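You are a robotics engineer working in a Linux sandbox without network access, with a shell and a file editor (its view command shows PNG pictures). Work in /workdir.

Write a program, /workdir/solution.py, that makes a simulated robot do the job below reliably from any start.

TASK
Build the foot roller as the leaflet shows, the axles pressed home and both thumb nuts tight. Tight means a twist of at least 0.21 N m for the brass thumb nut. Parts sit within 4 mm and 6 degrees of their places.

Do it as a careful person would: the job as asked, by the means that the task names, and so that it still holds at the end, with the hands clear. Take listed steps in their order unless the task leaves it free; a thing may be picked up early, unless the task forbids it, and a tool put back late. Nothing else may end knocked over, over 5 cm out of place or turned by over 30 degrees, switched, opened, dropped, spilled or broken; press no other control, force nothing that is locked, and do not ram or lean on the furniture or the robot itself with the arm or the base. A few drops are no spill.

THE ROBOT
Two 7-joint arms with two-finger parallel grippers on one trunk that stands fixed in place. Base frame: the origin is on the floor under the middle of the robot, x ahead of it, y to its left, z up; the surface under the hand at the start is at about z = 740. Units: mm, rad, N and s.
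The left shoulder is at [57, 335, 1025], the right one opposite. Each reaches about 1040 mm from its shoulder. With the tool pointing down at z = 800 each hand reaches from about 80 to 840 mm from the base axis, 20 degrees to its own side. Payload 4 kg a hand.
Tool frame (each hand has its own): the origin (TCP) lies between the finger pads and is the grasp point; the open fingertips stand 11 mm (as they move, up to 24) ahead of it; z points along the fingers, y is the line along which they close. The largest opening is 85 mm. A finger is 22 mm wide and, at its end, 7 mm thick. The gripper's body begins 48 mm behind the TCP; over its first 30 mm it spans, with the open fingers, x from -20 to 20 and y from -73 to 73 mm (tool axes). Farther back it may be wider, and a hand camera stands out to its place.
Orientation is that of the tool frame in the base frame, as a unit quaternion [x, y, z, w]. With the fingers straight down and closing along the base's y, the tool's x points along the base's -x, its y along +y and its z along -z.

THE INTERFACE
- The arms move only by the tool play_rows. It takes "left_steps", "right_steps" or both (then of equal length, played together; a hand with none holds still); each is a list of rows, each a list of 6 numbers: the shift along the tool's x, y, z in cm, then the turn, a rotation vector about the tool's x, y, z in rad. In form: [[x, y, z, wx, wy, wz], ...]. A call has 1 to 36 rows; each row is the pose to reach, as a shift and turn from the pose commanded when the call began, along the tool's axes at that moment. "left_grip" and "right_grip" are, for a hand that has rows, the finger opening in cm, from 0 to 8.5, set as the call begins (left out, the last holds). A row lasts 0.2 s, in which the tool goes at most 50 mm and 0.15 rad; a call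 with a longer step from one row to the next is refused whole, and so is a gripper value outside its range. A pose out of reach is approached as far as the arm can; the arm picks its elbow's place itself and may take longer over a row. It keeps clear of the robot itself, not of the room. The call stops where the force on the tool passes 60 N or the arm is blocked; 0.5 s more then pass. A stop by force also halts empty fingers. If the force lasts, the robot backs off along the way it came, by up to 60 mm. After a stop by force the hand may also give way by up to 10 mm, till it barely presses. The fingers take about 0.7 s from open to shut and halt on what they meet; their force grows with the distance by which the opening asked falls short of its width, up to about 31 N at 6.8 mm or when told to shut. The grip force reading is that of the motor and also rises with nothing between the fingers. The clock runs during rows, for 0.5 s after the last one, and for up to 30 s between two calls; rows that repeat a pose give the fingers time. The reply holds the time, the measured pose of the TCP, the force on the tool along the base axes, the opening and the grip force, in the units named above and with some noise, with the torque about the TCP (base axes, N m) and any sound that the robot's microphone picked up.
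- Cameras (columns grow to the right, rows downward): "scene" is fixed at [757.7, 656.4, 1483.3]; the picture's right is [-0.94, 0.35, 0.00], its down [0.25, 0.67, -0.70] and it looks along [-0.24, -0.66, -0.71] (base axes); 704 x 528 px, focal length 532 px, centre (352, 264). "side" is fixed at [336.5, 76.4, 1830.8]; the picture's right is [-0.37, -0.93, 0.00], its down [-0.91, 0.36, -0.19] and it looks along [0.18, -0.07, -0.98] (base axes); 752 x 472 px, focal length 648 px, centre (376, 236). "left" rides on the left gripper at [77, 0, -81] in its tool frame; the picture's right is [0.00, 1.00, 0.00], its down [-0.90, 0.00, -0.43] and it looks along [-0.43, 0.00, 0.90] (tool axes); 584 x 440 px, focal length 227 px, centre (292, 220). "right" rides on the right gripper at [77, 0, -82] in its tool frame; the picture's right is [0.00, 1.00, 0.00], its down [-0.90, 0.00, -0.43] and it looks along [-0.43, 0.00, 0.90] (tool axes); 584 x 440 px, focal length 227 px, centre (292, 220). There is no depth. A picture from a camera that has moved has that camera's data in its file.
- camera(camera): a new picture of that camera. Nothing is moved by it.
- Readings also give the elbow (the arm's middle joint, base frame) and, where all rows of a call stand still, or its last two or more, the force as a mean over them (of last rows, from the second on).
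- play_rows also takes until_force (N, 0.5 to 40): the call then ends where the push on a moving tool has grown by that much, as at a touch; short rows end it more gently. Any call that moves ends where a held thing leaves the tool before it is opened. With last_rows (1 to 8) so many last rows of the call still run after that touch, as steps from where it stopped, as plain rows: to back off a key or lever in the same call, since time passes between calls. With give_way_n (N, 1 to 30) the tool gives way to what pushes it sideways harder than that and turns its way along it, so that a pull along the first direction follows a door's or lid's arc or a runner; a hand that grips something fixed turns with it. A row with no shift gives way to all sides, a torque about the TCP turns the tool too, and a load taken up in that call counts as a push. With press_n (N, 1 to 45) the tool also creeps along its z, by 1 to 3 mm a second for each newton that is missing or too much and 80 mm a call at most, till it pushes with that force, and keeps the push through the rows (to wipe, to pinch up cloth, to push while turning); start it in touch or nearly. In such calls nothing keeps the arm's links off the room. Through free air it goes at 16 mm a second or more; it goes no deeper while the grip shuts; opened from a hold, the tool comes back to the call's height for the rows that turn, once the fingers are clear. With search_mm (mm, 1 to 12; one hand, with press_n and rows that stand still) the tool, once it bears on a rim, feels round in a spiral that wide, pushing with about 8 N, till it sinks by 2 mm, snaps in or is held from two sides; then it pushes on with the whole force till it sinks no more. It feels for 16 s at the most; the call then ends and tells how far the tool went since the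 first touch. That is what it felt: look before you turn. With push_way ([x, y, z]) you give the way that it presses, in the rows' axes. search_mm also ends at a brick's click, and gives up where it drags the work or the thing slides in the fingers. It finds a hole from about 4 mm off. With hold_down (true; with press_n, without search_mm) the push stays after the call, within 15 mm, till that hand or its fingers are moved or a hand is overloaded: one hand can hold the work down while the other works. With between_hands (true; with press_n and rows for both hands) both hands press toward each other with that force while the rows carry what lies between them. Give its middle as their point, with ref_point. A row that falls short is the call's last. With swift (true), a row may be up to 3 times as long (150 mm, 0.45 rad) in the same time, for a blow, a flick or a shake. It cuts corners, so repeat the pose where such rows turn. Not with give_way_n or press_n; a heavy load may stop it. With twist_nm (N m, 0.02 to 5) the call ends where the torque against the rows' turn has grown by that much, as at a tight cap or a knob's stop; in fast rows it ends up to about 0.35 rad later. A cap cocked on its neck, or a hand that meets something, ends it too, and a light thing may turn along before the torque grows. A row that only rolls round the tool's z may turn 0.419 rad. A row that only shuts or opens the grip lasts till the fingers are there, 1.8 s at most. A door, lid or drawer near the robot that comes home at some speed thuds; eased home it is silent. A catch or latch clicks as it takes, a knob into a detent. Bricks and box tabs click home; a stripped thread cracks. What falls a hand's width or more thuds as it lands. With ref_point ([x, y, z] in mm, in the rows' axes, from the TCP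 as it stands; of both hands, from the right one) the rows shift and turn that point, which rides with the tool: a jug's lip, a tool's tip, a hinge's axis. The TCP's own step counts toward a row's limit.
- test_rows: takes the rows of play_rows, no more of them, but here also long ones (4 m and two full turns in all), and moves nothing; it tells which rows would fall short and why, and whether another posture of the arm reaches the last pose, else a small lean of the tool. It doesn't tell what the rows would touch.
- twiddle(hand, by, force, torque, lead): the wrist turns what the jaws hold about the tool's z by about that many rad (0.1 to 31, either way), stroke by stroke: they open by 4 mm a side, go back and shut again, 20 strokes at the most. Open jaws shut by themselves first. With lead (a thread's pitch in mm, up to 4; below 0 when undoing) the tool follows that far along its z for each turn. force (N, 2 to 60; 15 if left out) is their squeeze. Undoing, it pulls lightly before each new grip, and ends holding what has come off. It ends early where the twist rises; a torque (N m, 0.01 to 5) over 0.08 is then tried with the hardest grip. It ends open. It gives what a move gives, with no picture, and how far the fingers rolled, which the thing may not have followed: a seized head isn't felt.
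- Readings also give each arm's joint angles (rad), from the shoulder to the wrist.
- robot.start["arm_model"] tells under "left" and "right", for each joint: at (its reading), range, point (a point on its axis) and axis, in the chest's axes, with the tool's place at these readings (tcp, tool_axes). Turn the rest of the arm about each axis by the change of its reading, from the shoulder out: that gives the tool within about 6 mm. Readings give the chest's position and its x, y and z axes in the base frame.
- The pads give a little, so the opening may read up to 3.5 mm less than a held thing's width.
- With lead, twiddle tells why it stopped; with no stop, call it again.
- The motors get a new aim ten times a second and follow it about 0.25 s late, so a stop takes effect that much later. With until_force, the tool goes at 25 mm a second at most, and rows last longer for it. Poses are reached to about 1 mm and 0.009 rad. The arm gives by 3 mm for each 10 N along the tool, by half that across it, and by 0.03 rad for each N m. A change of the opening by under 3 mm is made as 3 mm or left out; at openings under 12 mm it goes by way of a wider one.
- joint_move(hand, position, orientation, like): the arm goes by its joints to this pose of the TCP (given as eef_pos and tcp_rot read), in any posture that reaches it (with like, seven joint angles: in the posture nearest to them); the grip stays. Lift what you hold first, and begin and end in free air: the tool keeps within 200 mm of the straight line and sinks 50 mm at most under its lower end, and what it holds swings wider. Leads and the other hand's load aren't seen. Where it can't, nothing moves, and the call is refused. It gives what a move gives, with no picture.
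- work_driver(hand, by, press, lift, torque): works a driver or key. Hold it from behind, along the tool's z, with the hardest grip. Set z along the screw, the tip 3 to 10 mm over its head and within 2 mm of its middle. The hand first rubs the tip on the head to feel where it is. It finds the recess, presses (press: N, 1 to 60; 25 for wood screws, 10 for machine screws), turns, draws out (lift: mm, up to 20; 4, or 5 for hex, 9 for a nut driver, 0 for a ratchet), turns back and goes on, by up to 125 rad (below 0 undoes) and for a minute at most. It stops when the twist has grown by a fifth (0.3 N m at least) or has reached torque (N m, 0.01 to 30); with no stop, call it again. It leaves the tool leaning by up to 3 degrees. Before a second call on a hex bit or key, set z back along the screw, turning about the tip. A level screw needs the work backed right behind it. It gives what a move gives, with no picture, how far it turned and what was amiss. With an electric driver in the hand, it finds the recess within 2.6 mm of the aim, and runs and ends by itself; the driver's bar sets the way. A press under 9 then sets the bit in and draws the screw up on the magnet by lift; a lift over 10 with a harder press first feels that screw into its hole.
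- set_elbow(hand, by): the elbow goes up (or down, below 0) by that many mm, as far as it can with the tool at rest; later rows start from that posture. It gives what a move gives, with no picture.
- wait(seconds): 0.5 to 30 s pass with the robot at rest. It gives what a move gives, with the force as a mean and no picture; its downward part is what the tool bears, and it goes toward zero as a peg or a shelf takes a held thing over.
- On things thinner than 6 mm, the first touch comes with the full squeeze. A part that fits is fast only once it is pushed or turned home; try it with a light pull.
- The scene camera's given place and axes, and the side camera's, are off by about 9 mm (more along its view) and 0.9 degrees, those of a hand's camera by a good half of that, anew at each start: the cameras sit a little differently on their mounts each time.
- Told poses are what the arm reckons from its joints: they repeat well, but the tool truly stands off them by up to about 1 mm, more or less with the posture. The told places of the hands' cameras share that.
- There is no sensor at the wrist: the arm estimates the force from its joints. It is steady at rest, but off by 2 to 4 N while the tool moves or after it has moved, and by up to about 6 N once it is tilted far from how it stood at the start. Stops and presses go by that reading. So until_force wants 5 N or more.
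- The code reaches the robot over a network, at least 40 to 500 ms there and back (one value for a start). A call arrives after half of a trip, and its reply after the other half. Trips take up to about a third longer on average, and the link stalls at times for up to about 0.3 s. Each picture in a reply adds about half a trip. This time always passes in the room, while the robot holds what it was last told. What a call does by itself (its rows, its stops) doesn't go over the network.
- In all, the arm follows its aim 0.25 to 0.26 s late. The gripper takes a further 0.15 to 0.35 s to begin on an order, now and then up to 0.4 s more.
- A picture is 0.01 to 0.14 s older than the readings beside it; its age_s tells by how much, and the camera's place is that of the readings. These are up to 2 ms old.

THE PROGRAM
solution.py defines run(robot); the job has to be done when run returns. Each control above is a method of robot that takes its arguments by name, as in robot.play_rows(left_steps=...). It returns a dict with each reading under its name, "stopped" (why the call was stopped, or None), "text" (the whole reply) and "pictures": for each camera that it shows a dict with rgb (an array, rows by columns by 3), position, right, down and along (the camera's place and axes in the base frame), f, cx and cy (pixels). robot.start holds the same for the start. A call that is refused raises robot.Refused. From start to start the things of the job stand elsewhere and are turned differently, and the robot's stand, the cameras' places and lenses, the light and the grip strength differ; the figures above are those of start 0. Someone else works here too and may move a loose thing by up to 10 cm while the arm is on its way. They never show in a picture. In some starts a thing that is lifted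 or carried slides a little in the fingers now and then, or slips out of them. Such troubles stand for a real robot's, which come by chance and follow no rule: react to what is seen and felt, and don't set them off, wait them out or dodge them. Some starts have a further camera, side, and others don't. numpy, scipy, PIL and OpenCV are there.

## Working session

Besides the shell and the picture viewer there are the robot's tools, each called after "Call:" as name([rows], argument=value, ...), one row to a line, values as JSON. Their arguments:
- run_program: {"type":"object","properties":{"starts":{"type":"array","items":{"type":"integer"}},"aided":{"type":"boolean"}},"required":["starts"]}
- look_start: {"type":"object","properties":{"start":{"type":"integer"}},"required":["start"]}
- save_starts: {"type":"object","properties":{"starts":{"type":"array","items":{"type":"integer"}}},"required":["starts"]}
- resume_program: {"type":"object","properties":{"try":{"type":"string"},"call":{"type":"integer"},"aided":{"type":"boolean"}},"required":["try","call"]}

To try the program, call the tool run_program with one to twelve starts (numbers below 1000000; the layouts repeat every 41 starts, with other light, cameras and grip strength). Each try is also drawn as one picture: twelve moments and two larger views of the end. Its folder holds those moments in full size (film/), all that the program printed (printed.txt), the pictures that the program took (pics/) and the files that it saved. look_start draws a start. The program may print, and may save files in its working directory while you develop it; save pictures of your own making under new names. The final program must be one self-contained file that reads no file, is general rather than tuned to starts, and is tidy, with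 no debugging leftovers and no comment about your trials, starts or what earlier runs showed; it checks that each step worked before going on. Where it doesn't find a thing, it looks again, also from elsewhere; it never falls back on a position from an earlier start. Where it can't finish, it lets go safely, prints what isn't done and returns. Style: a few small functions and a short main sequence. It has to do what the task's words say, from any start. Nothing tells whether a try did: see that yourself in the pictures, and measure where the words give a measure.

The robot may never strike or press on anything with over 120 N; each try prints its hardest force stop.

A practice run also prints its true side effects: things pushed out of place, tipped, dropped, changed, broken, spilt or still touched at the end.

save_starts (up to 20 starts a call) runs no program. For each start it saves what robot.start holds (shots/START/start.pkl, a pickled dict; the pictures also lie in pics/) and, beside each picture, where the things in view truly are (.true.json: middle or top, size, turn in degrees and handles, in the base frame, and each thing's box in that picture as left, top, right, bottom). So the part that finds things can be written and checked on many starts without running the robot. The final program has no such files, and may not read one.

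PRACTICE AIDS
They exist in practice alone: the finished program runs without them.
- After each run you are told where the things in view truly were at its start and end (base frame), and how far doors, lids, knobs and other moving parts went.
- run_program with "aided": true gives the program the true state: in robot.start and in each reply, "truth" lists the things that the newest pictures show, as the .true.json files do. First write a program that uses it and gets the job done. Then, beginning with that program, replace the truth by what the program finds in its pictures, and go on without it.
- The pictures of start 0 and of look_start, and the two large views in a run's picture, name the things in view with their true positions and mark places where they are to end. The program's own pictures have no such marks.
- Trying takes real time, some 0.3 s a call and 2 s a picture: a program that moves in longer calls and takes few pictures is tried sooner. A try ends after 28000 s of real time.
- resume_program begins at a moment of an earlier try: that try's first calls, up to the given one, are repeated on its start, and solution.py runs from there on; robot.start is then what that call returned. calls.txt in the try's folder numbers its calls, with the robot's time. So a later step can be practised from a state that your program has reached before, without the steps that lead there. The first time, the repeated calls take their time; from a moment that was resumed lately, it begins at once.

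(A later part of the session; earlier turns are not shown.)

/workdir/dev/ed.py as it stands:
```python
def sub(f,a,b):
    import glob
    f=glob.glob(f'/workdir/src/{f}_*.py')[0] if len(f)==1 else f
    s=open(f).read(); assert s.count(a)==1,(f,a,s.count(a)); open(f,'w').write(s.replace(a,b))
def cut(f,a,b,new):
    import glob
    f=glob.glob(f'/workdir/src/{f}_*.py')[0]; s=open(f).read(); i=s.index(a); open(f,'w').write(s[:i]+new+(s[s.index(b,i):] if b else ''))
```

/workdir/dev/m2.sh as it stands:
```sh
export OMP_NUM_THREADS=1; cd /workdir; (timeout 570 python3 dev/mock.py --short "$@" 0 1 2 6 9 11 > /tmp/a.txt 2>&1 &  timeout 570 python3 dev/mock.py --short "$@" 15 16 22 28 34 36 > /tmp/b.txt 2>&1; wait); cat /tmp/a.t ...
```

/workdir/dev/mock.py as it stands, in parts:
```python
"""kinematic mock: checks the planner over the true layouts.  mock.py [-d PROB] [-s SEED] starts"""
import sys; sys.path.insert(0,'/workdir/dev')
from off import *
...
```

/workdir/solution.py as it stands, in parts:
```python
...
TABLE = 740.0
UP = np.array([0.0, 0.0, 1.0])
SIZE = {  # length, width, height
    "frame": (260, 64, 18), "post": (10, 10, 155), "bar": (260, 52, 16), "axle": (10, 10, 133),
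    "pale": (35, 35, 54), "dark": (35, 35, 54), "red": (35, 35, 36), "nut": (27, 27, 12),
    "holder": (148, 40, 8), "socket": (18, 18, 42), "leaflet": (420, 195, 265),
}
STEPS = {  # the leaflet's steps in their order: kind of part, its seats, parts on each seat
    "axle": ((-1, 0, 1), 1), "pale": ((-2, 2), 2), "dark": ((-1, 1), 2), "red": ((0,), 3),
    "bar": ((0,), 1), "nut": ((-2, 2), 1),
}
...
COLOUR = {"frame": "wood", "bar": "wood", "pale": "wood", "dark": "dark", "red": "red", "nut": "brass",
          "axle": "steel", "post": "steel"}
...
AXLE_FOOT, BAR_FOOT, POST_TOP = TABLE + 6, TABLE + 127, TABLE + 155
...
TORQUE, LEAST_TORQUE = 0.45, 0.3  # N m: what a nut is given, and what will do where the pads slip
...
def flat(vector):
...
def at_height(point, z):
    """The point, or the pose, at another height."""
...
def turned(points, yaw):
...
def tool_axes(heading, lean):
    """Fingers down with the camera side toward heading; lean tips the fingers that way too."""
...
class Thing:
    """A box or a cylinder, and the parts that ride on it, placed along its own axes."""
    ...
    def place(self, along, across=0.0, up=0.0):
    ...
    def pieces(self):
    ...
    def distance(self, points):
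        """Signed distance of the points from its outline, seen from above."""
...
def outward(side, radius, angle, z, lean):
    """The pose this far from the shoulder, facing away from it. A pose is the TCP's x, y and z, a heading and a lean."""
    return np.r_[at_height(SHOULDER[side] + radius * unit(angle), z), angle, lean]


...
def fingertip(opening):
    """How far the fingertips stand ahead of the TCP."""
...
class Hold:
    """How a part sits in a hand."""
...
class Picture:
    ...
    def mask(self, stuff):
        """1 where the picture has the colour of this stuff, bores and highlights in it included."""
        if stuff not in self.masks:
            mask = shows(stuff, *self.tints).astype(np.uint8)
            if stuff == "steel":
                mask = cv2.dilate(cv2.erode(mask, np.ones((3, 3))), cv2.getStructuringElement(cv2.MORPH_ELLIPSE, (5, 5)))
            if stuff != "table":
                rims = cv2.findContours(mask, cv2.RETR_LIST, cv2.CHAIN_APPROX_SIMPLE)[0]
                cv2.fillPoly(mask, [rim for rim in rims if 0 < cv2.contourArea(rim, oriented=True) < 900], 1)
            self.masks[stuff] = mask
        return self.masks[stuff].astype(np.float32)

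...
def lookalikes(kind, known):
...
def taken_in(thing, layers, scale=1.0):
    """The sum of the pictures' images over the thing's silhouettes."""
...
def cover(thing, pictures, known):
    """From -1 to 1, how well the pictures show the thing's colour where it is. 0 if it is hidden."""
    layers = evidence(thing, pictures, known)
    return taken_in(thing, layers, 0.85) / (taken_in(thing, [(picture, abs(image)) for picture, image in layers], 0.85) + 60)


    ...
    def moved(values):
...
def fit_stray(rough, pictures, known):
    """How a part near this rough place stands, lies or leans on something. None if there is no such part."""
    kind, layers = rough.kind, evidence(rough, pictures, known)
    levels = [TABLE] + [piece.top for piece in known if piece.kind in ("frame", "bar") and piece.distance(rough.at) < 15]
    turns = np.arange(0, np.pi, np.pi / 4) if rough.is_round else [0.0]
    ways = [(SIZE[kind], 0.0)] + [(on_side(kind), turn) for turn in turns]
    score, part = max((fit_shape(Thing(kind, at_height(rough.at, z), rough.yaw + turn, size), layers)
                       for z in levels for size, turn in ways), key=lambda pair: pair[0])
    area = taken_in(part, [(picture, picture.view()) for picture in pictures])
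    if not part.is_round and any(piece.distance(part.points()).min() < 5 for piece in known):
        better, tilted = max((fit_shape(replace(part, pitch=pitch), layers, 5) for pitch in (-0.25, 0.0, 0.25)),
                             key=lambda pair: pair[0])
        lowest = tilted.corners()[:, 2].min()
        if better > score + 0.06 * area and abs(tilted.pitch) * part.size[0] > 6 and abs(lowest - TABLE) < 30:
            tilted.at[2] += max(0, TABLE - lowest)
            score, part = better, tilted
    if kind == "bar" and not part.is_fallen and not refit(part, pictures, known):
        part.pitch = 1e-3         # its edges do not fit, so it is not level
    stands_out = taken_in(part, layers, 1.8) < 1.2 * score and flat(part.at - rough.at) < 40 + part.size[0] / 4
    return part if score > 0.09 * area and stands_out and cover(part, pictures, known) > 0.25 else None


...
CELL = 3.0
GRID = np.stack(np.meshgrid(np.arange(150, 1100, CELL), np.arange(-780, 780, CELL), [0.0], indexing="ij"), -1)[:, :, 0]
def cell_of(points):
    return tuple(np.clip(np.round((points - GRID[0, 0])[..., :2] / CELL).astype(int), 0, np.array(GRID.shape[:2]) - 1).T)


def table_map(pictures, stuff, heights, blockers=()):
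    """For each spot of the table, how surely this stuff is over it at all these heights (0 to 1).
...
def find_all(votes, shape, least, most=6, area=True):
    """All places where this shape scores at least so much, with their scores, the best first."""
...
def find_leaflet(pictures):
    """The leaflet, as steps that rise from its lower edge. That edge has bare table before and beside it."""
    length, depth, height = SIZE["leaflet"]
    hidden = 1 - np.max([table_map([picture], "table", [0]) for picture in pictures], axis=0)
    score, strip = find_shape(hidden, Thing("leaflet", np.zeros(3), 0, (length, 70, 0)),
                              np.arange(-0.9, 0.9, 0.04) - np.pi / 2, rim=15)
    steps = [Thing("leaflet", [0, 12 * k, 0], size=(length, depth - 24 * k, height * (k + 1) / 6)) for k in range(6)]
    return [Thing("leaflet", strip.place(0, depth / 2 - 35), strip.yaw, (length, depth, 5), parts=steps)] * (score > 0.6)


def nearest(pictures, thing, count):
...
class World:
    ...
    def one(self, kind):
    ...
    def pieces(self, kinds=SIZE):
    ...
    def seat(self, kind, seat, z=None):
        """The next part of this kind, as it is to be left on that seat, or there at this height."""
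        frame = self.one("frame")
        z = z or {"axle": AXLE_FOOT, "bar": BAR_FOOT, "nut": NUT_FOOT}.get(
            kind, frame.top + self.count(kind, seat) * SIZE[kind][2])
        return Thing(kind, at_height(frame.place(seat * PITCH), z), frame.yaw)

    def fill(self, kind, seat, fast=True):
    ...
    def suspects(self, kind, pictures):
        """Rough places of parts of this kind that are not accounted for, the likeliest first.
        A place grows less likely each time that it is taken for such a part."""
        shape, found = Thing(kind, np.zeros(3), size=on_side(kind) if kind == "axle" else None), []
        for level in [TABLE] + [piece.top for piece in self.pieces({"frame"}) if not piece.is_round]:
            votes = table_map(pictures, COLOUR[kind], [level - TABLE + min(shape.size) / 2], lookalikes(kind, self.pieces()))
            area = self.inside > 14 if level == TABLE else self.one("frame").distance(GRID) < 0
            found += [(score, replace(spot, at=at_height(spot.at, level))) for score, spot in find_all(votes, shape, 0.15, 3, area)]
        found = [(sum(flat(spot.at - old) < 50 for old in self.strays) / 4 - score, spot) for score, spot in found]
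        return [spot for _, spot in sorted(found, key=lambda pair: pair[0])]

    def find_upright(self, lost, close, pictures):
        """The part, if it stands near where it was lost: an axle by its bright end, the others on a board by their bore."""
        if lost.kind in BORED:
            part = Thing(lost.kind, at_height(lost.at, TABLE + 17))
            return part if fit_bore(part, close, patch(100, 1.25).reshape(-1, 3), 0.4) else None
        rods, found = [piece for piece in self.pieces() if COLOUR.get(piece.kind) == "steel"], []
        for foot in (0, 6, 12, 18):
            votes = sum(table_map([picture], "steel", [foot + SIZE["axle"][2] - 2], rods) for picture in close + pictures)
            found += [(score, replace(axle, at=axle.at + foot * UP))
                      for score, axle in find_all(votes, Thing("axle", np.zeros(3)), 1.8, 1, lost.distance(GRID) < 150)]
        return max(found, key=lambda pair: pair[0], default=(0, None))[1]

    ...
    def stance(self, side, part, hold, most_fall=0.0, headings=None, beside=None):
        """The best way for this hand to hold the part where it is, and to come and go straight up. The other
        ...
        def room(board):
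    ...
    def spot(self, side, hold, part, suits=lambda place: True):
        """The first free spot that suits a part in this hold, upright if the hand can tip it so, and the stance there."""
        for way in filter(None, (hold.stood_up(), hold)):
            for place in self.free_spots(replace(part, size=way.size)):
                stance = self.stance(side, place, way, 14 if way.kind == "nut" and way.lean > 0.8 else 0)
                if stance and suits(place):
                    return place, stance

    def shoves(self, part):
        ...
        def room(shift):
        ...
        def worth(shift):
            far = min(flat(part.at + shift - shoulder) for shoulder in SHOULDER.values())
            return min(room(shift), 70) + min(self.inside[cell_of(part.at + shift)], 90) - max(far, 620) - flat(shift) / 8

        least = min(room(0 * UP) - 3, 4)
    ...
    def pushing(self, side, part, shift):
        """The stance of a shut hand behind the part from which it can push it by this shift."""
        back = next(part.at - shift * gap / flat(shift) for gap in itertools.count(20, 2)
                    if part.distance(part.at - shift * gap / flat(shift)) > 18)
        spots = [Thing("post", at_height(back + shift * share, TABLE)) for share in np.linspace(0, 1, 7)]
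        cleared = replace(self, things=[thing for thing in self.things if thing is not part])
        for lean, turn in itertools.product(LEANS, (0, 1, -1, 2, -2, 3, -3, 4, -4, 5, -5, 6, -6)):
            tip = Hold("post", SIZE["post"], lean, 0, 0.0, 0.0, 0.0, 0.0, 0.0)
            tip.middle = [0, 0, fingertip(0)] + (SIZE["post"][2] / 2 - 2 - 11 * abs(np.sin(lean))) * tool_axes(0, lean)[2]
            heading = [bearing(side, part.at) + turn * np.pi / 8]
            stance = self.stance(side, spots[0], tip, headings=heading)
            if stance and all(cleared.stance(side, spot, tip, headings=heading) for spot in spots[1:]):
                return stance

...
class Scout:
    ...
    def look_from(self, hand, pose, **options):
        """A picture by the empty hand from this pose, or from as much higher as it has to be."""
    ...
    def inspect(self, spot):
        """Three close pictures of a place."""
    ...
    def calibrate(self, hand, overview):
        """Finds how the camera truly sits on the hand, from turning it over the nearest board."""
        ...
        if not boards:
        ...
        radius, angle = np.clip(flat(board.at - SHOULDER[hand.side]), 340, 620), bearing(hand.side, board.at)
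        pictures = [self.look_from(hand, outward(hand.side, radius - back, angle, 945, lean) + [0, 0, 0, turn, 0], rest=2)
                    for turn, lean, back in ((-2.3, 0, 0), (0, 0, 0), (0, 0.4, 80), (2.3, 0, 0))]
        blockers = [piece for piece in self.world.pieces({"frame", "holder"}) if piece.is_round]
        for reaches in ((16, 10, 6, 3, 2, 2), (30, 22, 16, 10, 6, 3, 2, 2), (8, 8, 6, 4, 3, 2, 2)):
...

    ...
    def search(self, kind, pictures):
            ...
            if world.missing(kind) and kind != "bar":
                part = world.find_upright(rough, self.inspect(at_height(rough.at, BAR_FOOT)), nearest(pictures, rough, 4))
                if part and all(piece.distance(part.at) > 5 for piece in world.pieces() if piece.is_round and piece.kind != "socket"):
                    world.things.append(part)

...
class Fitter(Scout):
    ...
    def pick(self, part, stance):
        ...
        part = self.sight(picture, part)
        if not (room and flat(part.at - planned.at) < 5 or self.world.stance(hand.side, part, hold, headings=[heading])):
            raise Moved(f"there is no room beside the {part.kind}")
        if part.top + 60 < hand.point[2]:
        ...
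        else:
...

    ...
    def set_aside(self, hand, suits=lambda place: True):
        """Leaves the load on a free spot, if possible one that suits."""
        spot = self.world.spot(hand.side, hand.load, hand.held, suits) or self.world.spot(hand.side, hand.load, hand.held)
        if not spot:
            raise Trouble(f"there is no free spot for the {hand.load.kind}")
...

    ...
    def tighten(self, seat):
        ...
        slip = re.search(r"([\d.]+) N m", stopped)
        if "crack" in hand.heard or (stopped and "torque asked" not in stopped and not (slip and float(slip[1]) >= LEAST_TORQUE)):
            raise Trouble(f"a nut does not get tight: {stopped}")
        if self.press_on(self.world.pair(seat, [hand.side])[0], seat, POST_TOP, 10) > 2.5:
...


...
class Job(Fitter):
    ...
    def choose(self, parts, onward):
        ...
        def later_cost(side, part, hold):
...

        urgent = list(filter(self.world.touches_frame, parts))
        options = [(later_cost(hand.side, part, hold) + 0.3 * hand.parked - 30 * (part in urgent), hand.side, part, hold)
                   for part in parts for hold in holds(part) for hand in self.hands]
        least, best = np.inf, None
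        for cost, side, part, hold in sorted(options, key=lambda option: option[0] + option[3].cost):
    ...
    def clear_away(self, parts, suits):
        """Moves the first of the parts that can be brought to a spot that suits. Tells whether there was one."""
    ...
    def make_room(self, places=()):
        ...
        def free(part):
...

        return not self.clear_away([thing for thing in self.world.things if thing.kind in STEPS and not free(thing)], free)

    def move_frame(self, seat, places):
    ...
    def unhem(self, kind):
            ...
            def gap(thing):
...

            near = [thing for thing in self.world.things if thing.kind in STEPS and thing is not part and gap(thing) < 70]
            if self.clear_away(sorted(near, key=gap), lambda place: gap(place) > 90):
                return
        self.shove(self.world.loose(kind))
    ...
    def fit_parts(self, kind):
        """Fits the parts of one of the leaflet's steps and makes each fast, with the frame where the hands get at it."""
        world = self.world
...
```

```bash
cd /workdir && cp -r src dev/src_026pre && cat > /tmp/t.py <<'EOF'
import sys; sys.path.insert(0,'/workdir/dev')
from ed import *
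sub('b','''"""The pose this far from the shoulder, facing away from it. A pose is the TCP's x, y and z, a heading and a lean."""''','''"""The pose this far from the shoulder, facing away from it. A pose is the TCP's x, y, z, heading and lean."""''')
sub('c','''                mask = cv2.dilate(cv2.erode(mask, np.ones((3, 3))), cv2.getStructuringElement(cv2.MORPH_ELLIPSE, (5, 5)))
''','''                mask = cv2.erode(mask, np.ones((3, 3)))
                mask = cv2.dilate(mask, cv2.getStructuringElement(cv2.MORPH_ELLIPSE, (5, 5)))
''')
sub('d','''    return taken_in(thing, layers, 0.85) / (taken_in(thing, [(picture, abs(image)) for picture, image in layers], 0.85) + 60)
''','''    in_view = taken_in(thing, [(picture, abs(image)) for picture, image in layers], 0.85)
    return taken_in(thing, layers, 0.85) / (in_view + 60)
''')
sub('d','''    levels = [TABLE] + [piece.top for piece in known if piece.kind in ("frame", "bar") and piece.distance(rough.at) < 15]
''','''    levels = [TABLE] + [piece.top for piece in known
                        if piece.kind in ("frame", "bar") and piece.distance(rough.at) < 15]
''')
sub('e','''    return tuple(np.clip(np.round((points - GRID[0, 0])[..., :2] / CELL).astype(int), 0, np.array(GRID.shape[:2]) - 1).T)
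''','''    cells = np.round((points - GRID[0, 0])[..., :2] / CELL).astype(int)
    return tuple(np.clip(cells, 0, np.array(GRID.shape[:2]) - 1).T)
''')
sub('e','''    return [Thing("leaflet", strip.place(0, depth / 2 - 35), strip.yaw, (length, depth, 5), parts=steps)] * (score > 0.6)
''','''    leaflet = Thing("leaflet", strip.place(0, depth / 2 - 35), strip.yaw, (length, depth, 5), parts=steps)
    return [leaflet] if score > 0.6 else []
''')
sub('g','''            votes = table_map(pictures, COLOUR[kind], [level - TABLE + min(shape.size) / 2], lookalikes(kind, self.pieces()))
''','''            height = level - TABLE + min(shape.size) / 2
            votes = table_map(pictures, COLOUR[kind], [height], lookalikes(kind, self.pieces()))
''')
sub('g','''            found += [(score, replace(spot, at=at_height(spot.at, level))) for score, spot in find_all(votes, shape, 0.15, 3, area)]
''','''            found += [(score, replace(spot, at=at_height(spot.at, level)))
                      for score, spot in find_all(votes, shape, 0.15, 3, area)]
''')
sub('g','''"""The part, if it stands near where it was lost: an axle by its bright end, the others on a board by their bore."""''','''"""The part, if it stands near where it was lost: an axle by its bright end, others on a board by the bore."""''')
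sub('g','''            votes = sum(table_map([picture], "steel", [foot + SIZE["axle"][2] - 2], rods) for picture in close + pictures)
            found += [(score, replace(axle, at=axle.at + foot * UP))
                      for score, axle in find_all(votes, Thing("axle", np.zeros(3)), 1.8, 1, lost.distance(GRID) < 150)]
''','''            end = foot + SIZE["axle"][2] - 2
            votes = sum(table_map([picture], "steel", [end], rods) for picture in close + pictures)
            found += [(score, replace(axle, at=axle.at + foot * UP))
                      for score, axle in find_all(votes, Thing("axle", np.zeros(3)), 1.8, 1, lost.distance(GRID) < 150)]
''')
sub('g','''        frame = self.one("frame")
        return replace(self, things=[
            replace(thing, at=moved.place(*turned(thing.at - frame.at, -frame.yaw)), yaw=thing.yaw + moved.yaw - frame.yaw)
''','''        frame = self.one("frame")
        turn = moved.yaw - frame.yaw
        return replace(self, things=[
            replace(thing, at=moved.place(*turned(thing.at - frame.at, -frame.yaw)), yaw=thing.yaw + turn)
''')
sub('g','''"""The first free spot that suits a part in this hold, upright if the hand can tip it so, and the stance there."""''','''"""The first free spot that suits a part in this hold, upright if it can be tipped so, and the stance there."""''')
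sub('g','''            return min(room(shift), 70) + min(self.inside[cell_of(part.at + shift)], 90) - max(far, 620) - flat(shift) / 8
''','''            inside = self.inside[cell_of(part.at + shift)]
            return min(room(shift), 70) + min(inside, 90) - max(far, 620) - flat(shift) / 8
''')
sub('g','''            tip = Hold("post", SIZE["post"], lean, 0, 0.0, 0.0, 0.0, 0.0, 0.0)
            tip.middle = [0, 0, fingertip(0)] + (SIZE["post"][2] / 2 - 2 - 11 * abs(np.sin(lean))) * tool_axes(0, lean)[2]
''','''            middle = (SIZE["post"][2] / 2 - 2 - 11 * abs(np.sin(lean))) * tool_axes(0, lean)[2]
            tip = Hold("post", SIZE["post"], lean, middle + [0, 0, fingertip(0)], 0.0, 0.0, 0.0, 0.0, 0.0)
''')
sub('h','''        pictures = [self.look_from(hand, outward(hand.side, radius - back, angle, 945, lean) + [0, 0, 0, turn, 0], rest=2)
                    for turn, lean, back in ((-2.3, 0, 0), (0, 0, 0), (0, 0.4, 80), (2.3, 0, 0))]
''','''        poses = [outward(hand.side, radius - back, angle, 945, lean) + [0, 0, 0, turn, 0]
                 for turn, lean, back in ((-2.3, 0, 0), (0, 0, 0), (0, 0.4, 80), (2.3, 0, 0))]
        pictures = [self.look_from(hand, pose, rest=2) for pose in poses]
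''')
sub('h','''                part = world.find_upright(rough, self.inspect(at_height(rough.at, BAR_FOOT)), nearest(pictures, rough, 4))
                if part and all(piece.distance(part.at) > 5 for piece in world.pieces() if piece.is_round and piece.kind != "socket"):
''','''                close = self.inspect(at_height(rough.at, BAR_FOOT))
                part = world.find_upright(rough, close, nearest(pictures, rough, 4))
                known = [piece for piece in world.pieces() if piece.is_round and piece.kind != "socket"]
                if part and all(piece.distance(part.at) > 5 for piece in known):
''')
sub('h','''        if not (room and flat(part.at - planned.at) < 5 or self.world.stance(hand.side, part, hold, headings=[heading])):
''','''        unmoved = flat(part.at - planned.at) < 5
        if not ((room and unmoved) or self.world.stance(hand.side, part, hold, headings=[heading])):
''')
sub('h','''        spot = self.world.spot(hand.side, hand.load, hand.held, suits) or self.world.spot(hand.side, hand.load, hand.held)
''','''        spot = (self.world.spot(hand.side, hand.load, hand.held, suits)
                or self.world.spot(hand.side, hand.load, hand.held))
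''')
sub('h','''        if "crack" in hand.heard or (stopped and "torque asked" not in stopped and not (slip and float(slip[1]) >= LEAST_TORQUE)):
''','''        tight = not stopped or "torque asked" in stopped or (slip and float(slip[1]) >= LEAST_TORQUE)
        if "crack" in hand.heard or not tight:
''')
sub('h','''        options = [(later_cost(hand.side, part, hold) + 0.3 * hand.parked - 30 * (part in urgent), hand.side, part, hold)
                   for part in parts for hold in holds(part) for hand in self.hands]
''','''        options = [(later_cost(hand.side, part, hold) + 0.3 * hand.parked - 30 * (part in urgent),
                    hand.side, part, hold) for part in parts for hold in holds(part) for hand in self.hands]
''')
sub('h','''        return not self.clear_away([thing for thing in self.world.things if thing.kind in STEPS and not free(thing)], free)
''','''        hemmed = [thing for thing in self.world.things if thing.kind in STEPS and not free(thing)]
        return not self.clear_away(hemmed, free)
''')
sub('h','''            near = [thing for thing in self.world.things if thing.kind in STEPS and thing is not part and gap(thing) < 70]
''','''            near = [thing for thing in self.world.things
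                    if thing.kind in STEPS and thing is not part and gap(thing) < 70]
''')
sub('h','''"""Fits the parts of one of the leaflet's steps and makes each fast, with the frame where the hands get at it."""''','''"""Fits the parts of one step of the leaflet and makes each fast, with the frame where the hands get at it."""''')
EOF
python3 /tmp/t.py && awk 'length>120 {print FILENAME":"FNR": "$0}' src/*.py; cat src/*.py > solution.py; python3 -m py_compile solution.py; head -30 dev/mock.py; bash dev/m2.sh -d 0.12
```

```text
"""kinematic mock: checks the planner over the true layouts.  mock.py [-d PROB] [-s SEED] starts"""
import sys; sys.path.insert(0,'/workdir/dev')
from off import *
import off, time, io, contextlib, argparse
KIND={'foot roller frame':'frame','wooden side bar':'bar','pale ribbed roller':'pale','dark knobbed roller':'dark','red fluted roller':'red','brass thumb nut':'nut'}
class Refused(Exception): pass
class Robot:
    Refused=Refused
    def __init__(s):
        s.p={'left':np.array([415.,196,1085]),'right':np.array([415.,-200,1085])}
        s.R={k:tool_axes(np.pi,0) for k in s.p}; s.h={'left':-np.pi,'right':np.pi}; s.o={k:85. for k in s.p}; s.t=0; s.n=0; s.job=None; s.log=[]; s.drop=False; s.fallen=[]
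        s.start=s.reply()
    def reply(s,**k):
        r=dict(stopped=None,clock=s.t); r.update(k)
        for d in s.p:
            r[d+'_eef_pos']=s.p[d].copy(); r[d+'_tcp_rot']=Rotation.from_matrix(s.R[d]).as_quat(); r[d+'_opening']=s.o[d]; r[d+'_contact_force']=[0,0,25]
            r[d+'_joint angles']=[0]*6+[(s.h[d]-bearing(d,s.p[d]))*(-1 if d=='left' else 1)]; r[d+'_elbow']=SHOULDER[d]+UP*400
        return r
    def play_rows(s,**k):
        d='left' if 'left_steps' in k else 'right'; rows=np.array(k[d+'_steps']); assert len(rows)<=36,len(rows)
        p0,R0=s.p[d].copy(),s.R[d].copy(); s.n+=1; s.t+=1.0
        hand=[h for h in s.job.hands if h.side==d][0]
        if d+'_grip' in k:
            g=k[d+'_grip']*10; assert 0<=g<=85
            s.o[d]=g if g else s.width
        body=hand.body() if hand.load else gripper_points(round(s.o[d])); pieces=s.job.world.pieces()
        cut=s.rng.integers(len(rows)) if s.drop and hand.load and len(rows)>4 and 'until_force' not in k else -1
        for i,r in enumerate(rows):
            p=p0+R0@r[:3]*10; R=R0@Rotation.from_rotvec(r[3:]).as_matrix()
            step=np.linalg.norm(p-s.p[d]); assert step<=50,step
0 cpu21 sim1200 n375 ra_ UPa DOWNd lp_ UPp Tr(-0.45,0.6) Tl(-0.45,0.6) ['The nut on seat -2 is down on the bar and tight: the twist at the wris', 'The nut on seat 2 is down on the bar and tight: the twist at the wrist'] 
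1 cpu19 sim1462 n469 la~0.75!2.2 DOWNn SWING-0.2 ld_~0.75E DOWNd ld_ UPd lr_ UPr DRAG134 SWING0.4 DOWNn Tl(0.75,2.9) DOWNn ln?3.1 Tl(0.75,3.0) ['The nut on seat -2 is down on the bar and tight: the twist at the wris', 'The nut on seat 2 is down on the bar and tight: the twist at the wrist'] 
2 cpu19 sim1203 n376 lp_ UPp DOWNn DRAG74 SWING0.2 Tr(0.75,3.0) rn?3.1 Tr(0.75,3.0) ['The nut on seat -2 is down on the bar and tight: the twist at the wris', 'The nut on seat 2 is down on the bar and tight: the twist at the wrist'] 
6 cpu34 sim1254 n396 ld_ UPd DOWNn SWING0.2 Tr(-0.45,0.5) DOWNn Tl(-0.45,0.5) ['The nut on seat -2 is down on the bar and tight: the twist at the wris', 'The nut on seat 2 is down on the bar and tight: the twist at the wrist'] 
9 cpu21 sim1141 n345 rd~0.6v40!1.1 rd_ UPd DRAG114 Tr(-0.45,0.5) Tl(-0.45,0.5) ['The nut on seat -2 is down on the bar and tight: the twist at the wris', 'The nut on seat 2 is down on the bar and tight: the twist at the wrist'] 
11 cpu22 sim1099 n327 lp_ UPp Tr(-0.45,0.5) Tl(-0.3,1.0) ['The nut on seat -2 is down on the bar and tight: the twist at the wris', 'The nut on seat 2 is down on the bar and tight: the twist at the wrist'] 
15 cpu25 sim1320 n422 DOWNb la_~-0.3?2.3 DOWNa la_ UPa lp_ UPp ld_ UPd Tr(-0.45,0.5) rn?3.0 Tl(-0.45,0.6) ['The nut on seat -2 is down on the bar and tight: the twist at the wris', 'The nut on seat 2 is down on the bar and tight: the twist at the wrist'] 
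16 cpu16 sim1191 n363 la_?1.4 UPa DRAG34 Tr(-0.3,1.6) DOWNn Tl(-0.45,0.6) ['The nut on seat -2 is down on the bar and tight: the twist at the wris', 'The nut on seat 2 is down on the bar and tight: the twist at the wrist'] 
22 cpu20 sim1473 n479 ra_?2.7 DOWNa ra_?1.6 UPa lp_ UPp rp_ UPp rp_ UPp SWING0.2 Tr(0.6,1.5) DOWNn Tr(0.6,2.8) ['The nut on seat -2 is down on the bar and tight: the twist at the wris', 'The nut on seat 2 is down on the bar and tight: the twist at the wrist'] 
28 cpu33 sim1451 n469 lp~0.75v67!1.6 lp_?1.4 UPp rd_~-0.3E DOWNd ld~0.45v56!1.1 ld_ UPd rr_ UPr DRAG154 SWING0.6 Tr(-0.45,0.6) Tl(-0.45,0.6) ['The nut on seat -2 is down on the bar and tight: the twist at the wris', 'The nut on seat 2 is down on the bar and tight: the twist at the wrist'] 
34 cpu21 sim1328 n427 DOWNb rb?4.2 DOWNb rp_~-0.3X?2.9 DOWNp rp_~-0.6?1.4 UPp rd_ UPd Tr(-0.45,0.6) Tl(-0.45,0.5) ['The nut on seat -2 is down on the bar and tight: the twist at the wris', 'The nut on seat 2 is down on the bar and tight: the twist at the wrist'] 
36 cpu16 sim1119 n341 lp~0.6v37!1.2 DOWNp lp~0.6!1.0 DOWNb DRAG174 Tr(-0.3,1.9) Tl(-0.45,1.4) ['The nut on seat -2 is down on the bar and tight: the twist at the wris', 'The nut on seat 2 is down on the bar and tight: the twist at the wrist'] 
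```

Call:
run_program(starts=[40,41,45,48])

```text
start 40: the program ran to its end; ended at 1724 s after 637 calls; force stops 0; side effects: none; picture: runs/026_start40/film.png
truly, at the start (base frame, mm): foot roller frame middle [625.0, -135.0, 817.0], turned -43.0 degrees; wooden side bar middle [453.0, 27.0, 748.0], turned -101.0 degrees; pale ribbed roller middle [671.0, 71.0, 767.0], turned 110.0 degrees; pale ribbed roller middle [418.0, -183.0, 767.0], turned 165.0 degrees; pale ribbed roller middle [629.0, 217.0, 767.0], turned 113.0 degrees; pale ribbed roller middle [460.0, 266.0, 767.0], turned 79.0 degrees; dark knobbed roller middle [711.0, 280.0, 767.0], turned 90.0 degrees; dark knobbed roller middle [523.0, 227.0, 767.0], turned 58.0 degrees; dark knobbed roller middle [579.0, 74.0, 767.0], turned -46.0 degrees; dark knobbed roller middle [425.0, 197.0, 767.0], turned -98.0 degrees; red fluted roller middle [416.0, -310.0, 758.0], turned -9.0 degrees; red fluted roller middle [504.0, -267.0, 758.0], turned -96.0 degrees; red fluted roller middle [313.0, -402.0, 758.0], turned -110.0 degrees; steel axle middle [605.0, -285.0, 812.0], turned 167.0 degrees; steel axle middle [594.0, -333.0, 812.0], turned 167.0 degrees; steel axle middle [583.0, -382.0, 812.0], turned 167.0 degrees
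truly, at the end (base frame, mm): foot roller frame middle [649.0, -144.0, 817.0], turned -45.0 degrees; wooden side bar middle [649.0, -144.0, 875.0], turned 134.0 degrees; pale ribbed roller middle [716.0, -211.0, 839.0], turned 66.0 degrees; pale ribbed roller middle [716.0, -211.0, 785.0], turned 138.0 degrees; pale ribbed roller middle [583.0, -76.0, 785.0], turned 82.0 degrees; pale ribbed roller middle [583.0, -77.0, 839.0], turned 48.0 degrees; dark knobbed roller middle [616.0, -110.0, 839.0], turned 92.0 degrees; dark knobbed roller middle [616.0, -110.0, 785.0], turned 123.0 degrees; dark knobbed roller middle [682.0, -176.0, 785.0], turned -110.0 degrees; dark knobbed roller middle [682.0, -176.0, 839.0], turned -126.0 degrees; red fluted roller middle [650.0, -144.0, 776.0], turned -49.0 degrees; red fluted roller middle [649.0, -143.0, 812.0], turned -151.0 degrees; red fluted roller middle [650.0, -144.0, 847.0], turned -124.0 degrees; steel axle middle [616.0, -110.0, 813.0], turned 153.0 degrees; steel axle middle [682.0, -177.0, 813.0], turned 151.0 degrees; steel axle middle [649.0, -144.0, 813.0], turned -173.0 degrees
Trouble: the dark slipped out of the left hand.
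Trouble: the nut does not go onto its seat.
The nut on seat 2 is down on the bar and tight: the hardest grip slips on it.
Trouble: the nut slipped out of the right hand.
Trouble: the nut slipped out of the right hand.
The nut on seat -2 is down on the bar and tight: the hardest grip slips on it.
The foot roller is built.

start 41: the program ran to its end; ended at 1080 s after 440 calls; force stops 0; side effects: none; picture: runs/026_start41/film.png
truly, at the start (base frame, mm): foot roller frame middle [487.0, 1.0, 817.0], turned -107.0 degrees; wooden side bar middle [363.0, -111.0, 748.0], turned 81.0 degrees; pale ribbed roller middle [609.0, 52.0, 767.0], turned -127.0 degrees; pale ribbed roller middle [502.0, 328.0, 767.0], turned 54.0 degrees; pale ribbed roller middle [673.0, 326.0, 767.0], turned 53.0 degrees; pale ribbed roller middle [609.0, 229.0, 767.0], turned -156.0 degrees; dark knobbed roller middle [466.0, 186.0, 767.0], turned 87.0 degrees; dark knobbed roller middle [513.0, 254.0, 767.0], turned -154.0 degrees; dark knobbed roller middle [701.0, 83.0, 767.0], turned -153.0 degrees; dark knobbed roller middle [603.0, 145.0, 767.0], turned 145.0 degrees; red fluted roller middle [569.0, -152.0, 758.0], turned -162.0 degrees; red fluted roller middle [348.0, -344.0, 758.0], turned -153.0 degrees; red fluted roller middle [411.0, -243.0, 758.0], turned -20.0 degrees; steel axle middle [591.0, -322.0, 812.0], turned 172.0 degrees; steel axle middle [584.0, -372.0, 812.0], turned 172.0 degrees; steel axle middle [578.0, -421.0, 812.0], turned 172.0 degrees
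truly, at the end (base frame, mm): foot roller frame middle [491.0, 3.0, 817.0], turned -108.0 degrees; wooden side bar middle [491.0, 2.0, 875.0], turned 72.0 degrees; pale ribbed roller middle [462.0, -87.0, 785.0], turned -131.0 degrees; pale ribbed roller middle [521.0, 92.0, 785.0], turned -19.0 degrees; pale ribbed roller middle [462.0, -86.0, 839.0], turned -8.0 degrees; pale ribbed roller middle [520.0, 92.0, 839.0], turned 158.0 degrees; dark knobbed roller middle [506.0, 46.0, 785.0], turned 16.0 degrees; dark knobbed roller middle [477.0, -43.0, 839.0], turned 129.0 degrees; dark knobbed roller middle [506.0, 46.0, 839.0], turned 138.0 degrees; dark knobbed roller middle [477.0, -42.0, 785.0], turned 65.0 degrees; red fluted roller middle [491.0, 2.0, 776.0], turned 136.0 degrees; red fluted roller middle [491.0, 3.0, 847.0], turned -95.0 degrees; red fluted roller middle [491.0, 3.0, 812.0], turned 32.0 degrees; steel axle middle [506.0, 47.0, 813.0], turned -150.0 degrees; steel axle middle [491.0, 3.0, 813.0], turned -147.0 degrees; steel axle middle [476.0, -42.0, 813.0], turned -144.0 degrees
Trouble: the dark is not where it was.
Trouble: the dark is not where it was.
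The nut on seat -2 is down on the bar and tight: the twist at the wrist rose to the torque asked for.
The nut on seat 2 is down on the bar and tight: the twist at the wrist rose to the torque asked for.
The foot roller is built.

start 45: the program ran to its end; ended at 1543 s after 759 calls; force stops 0; side effects: none; picture: runs/026_start45/film.png
truly, at the start (base frame, mm): foot roller frame middle [573.0, -46.0, 817.0], turned -76.0 degrees; wooden side bar middle [435.0, 88.0, 748.0], turned -105.0 degrees; pale ribbed roller middle [521.0, 362.0, 767.0], turned -57.0 degrees; pale ribbed roller middle [671.0, 128.0, 767.0], turned -73.0 degrees; pale ribbed roller middle [566.0, 257.0, 767.0], turned 3.0 degrees; pale ribbed roller middle [509.0, 510.0, 767.0], turned -50.0 degrees; dark knobbed roller middle [703.0, 65.0, 767.0], turned -179.0 degrees; dark knobbed roller middle [390.0, 331.0, 767.0], turned -131.0 degrees; dark knobbed roller middle [447.0, 450.0, 767.0], turned -23.0 degrees; dark knobbed roller middle [589.0, 197.0, 767.0], turned -110.0 degrees; red fluted roller middle [549.0, -244.0, 758.0], turned 41.0 degrees; red fluted roller middle [423.0, -281.0, 758.0], turned 160.0 degrees; red fluted roller middle [423.0, -114.0, 758.0], turned 131.0 degrees; steel axle middle [669.0, -182.0, 812.0], turned -180.0 degrees; steel axle middle [669.0, -232.0, 812.0], turned -180.0 degrees; steel axle middle [670.0, -282.0, 812.0], turned -180.0 degrees
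truly, at the end (base frame, mm): foot roller frame middle [565.0, 20.0, 817.0], turned -74.0 degrees; wooden side bar middle [566.0, 20.0, 875.0], turned -74.0 degrees; pale ribbed roller middle [570.0, -60.0, 785.0], turned -116.0 degrees; pale ribbed roller middle [540.0, 111.0, 785.0], turned -124.0 degrees; pale ribbed roller middle [540.0, 111.0, 839.0], turned 3.0 degrees; pale ribbed roller middle [590.0, -70.0, 838.0], turned 128.0 degrees; dark knobbed roller middle [553.0, 65.0, 839.0], turned 146.0 degrees; dark knobbed roller middle [553.0, 65.0, 785.0], turned 159.0 degrees; dark knobbed roller middle [578.0, -25.0, 839.0], turned -87.0 degrees; dark knobbed roller middle [578.0, -26.0, 785.0], turned -164.0 degrees; red fluted roller middle [564.0, 21.0, 812.0], turned 130.0 degrees; red fluted roller middle [564.0, 21.0, 847.0], turned -133.0 degrees; red fluted roller middle [566.0, 21.0, 776.0], turned 110.0 degrees; steel axle middle [578.0, -25.0, 813.0], turned -122.0 degrees; steel axle middle [552.0, 66.0, 813.0], turned -125.0 degrees; steel axle middle [565.0, 20.0, 813.0], turned -154.0 degrees
Trouble: the pale slipped out of the left hand.
Trouble: the pale is not where it was.
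Trouble: the pale does not go onto its seat.
Trouble: the pale does not show on its seat.
Trouble: a nut does not get tight: the grip shut on nothing.
The nut on seat -2 is down on the bar and tight: the twist at the wrist rose to the torque asked for.
The nut on seat 2 is down on the bar and tight: the twist at the wrist rose to the torque asked for.
The foot roller is built.

start 48: the program ran to its end; ended at 1181 s after 532 calls; force stops 0; side effects: none; picture: runs/026_start48/film.png
truly, at the start (base frame, mm): foot roller frame middle [557.0, -2.0, 817.0], turned -95.0 degrees; wooden side bar middle [434.0, 70.0, 748.0], turned -99.0 degrees; pale ribbed roller middle [738.0, 324.0, 767.0], turned -24.0 degrees; pale ribbed roller middle [699.0, 24.0, 767.0], turned -24.0 degrees; pale ribbed roller middle [661.0, 178.0, 767.0], turned -73.0 degrees; pale ribbed roller middle [461.0, 323.0, 767.0], turned 147.0 degrees; dark knobbed roller middle [546.0, 206.0, 767.0], turned 173.0 degrees; dark knobbed roller middle [556.0, 341.0, 767.0], turned -18.0 degrees; dark knobbed roller middle [752.0, 147.0, 767.0], turned 165.0 degrees; dark knobbed roller middle [683.0, -58.0, 767.0], turned -151.0 degrees; red fluted roller middle [495.0, -295.0, 758.0], turned 93.0 degrees; red fluted roller middle [695.0, -134.0, 758.0], turned -122.0 degrees; red fluted roller middle [451.0, -171.0, 758.0], turned -172.0 degrees; steel axle middle [613.0, -283.0, 812.0], turned 168.0 degrees; steel axle middle [603.0, -332.0, 812.0], turned 168.0 degrees; steel axle middle [592.0, -381.0, 812.0], turned 168.0 degrees
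truly, at the end (base frame, mm): foot roller frame middle [565.0, -5.0, 817.0], turned -97.0 degrees; wooden side bar middle [565.0, -6.0, 875.0], turned -97.0 degrees; pale ribbed roller middle [554.0, -99.0, 839.0], turned -83.0 degrees; pale ribbed roller middle [576.0, 89.0, 785.0], turned -63.0 degrees; pale ribbed roller middle [554.0, -98.0, 785.0], turned -121.0 degrees; pale ribbed roller middle [577.0, 88.0, 839.0], turned 87.0 degrees; dark knobbed roller middle [571.0, 42.0, 839.0], turned 74.0 degrees; dark knobbed roller middle [559.0, -51.0, 785.0], turned 38.0 degrees; dark knobbed roller middle [559.0, -52.0, 839.0], turned 95.0 degrees; dark knobbed roller middle [570.0, 42.0, 785.0], turned -122.0 degrees; red fluted roller middle [565.0, -4.0, 812.0], turned 163.0 degrees; red fluted roller middle [566.0, -5.0, 847.0], turned -81.0 degrees; red fluted roller middle [565.0, -4.0, 776.0], turned 153.0 degrees; steel axle middle [571.0, 42.0, 813.0], turned -146.0 degrees; steel axle middle [559.0, -52.0, 813.0], turned -150.0 degrees; steel axle middle [565.0, -5.0, 813.0], turned -158.0 degrees
Trouble: the dark slipped out of the left hand.
Trouble: the dark slipped out of the left hand.
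The nut on seat -2 is down on the bar and tight: the twist at the wrist rose to the torque asked for.
The nut on seat 2 is down on the bar and tight: the twist at the wrist rose to the torque asked for.
The foot roller is built.
```

```bash
cd /workdir && ls runs/026_start45 runs/026_start45/film && ls runs/026_start45/pics | wc -l && cat runs/026_start45/printed.txt && head -20 runs/026_start45/calls.txt
```

```text
runs/026_start45:
calls.txt
film
film.png
pics
printed.txt
solution.py

runs/026_start45/film:
00_0s.png
01_54s.png
02_97s.png
03_156s.png
04_241s.png
05_341s.png
06_528s.png
07_691s.png
08_853s.png
09_1082s.png
10_1270s.png
11_1543s.png
412
Trouble: the pale slipped out of the left hand.
Trouble: the pale is not where it was.
Trouble: the pale does not go onto its seat.
Trouble: the pale does not show on its seat.
Trouble: a nut does not get tight: the grip shut on nothing.
The nut on seat -2 is down on the bar and tight: the twist at the wrist rose to the torque asked for.
The nut on seat 2 is down on the bar and tight: the twist at the wrist rose to the torque asked for.
The foot roller is built.
1 1.2 s play_rows
2 5.8 s play_rows
3 7.0 s play_rows
4 11.6 s play_rows
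5 13.0 s play_rows
6 13.2 s camera
7 15.2 s play_rows
8 15.3 s camera
9 17.7 s play_rows
10 17.9 s camera
11 19.7 s play_rows
12 19.9 s camera
13 22.1 s play_rows
14 23.7 s set_elbow
15 25.1 s play_rows
16 26.1 s play_rows
17 26.2 s camera
18 28.3 s play_rows
19 28.4 s camera
20 30.8 s play_rows
```

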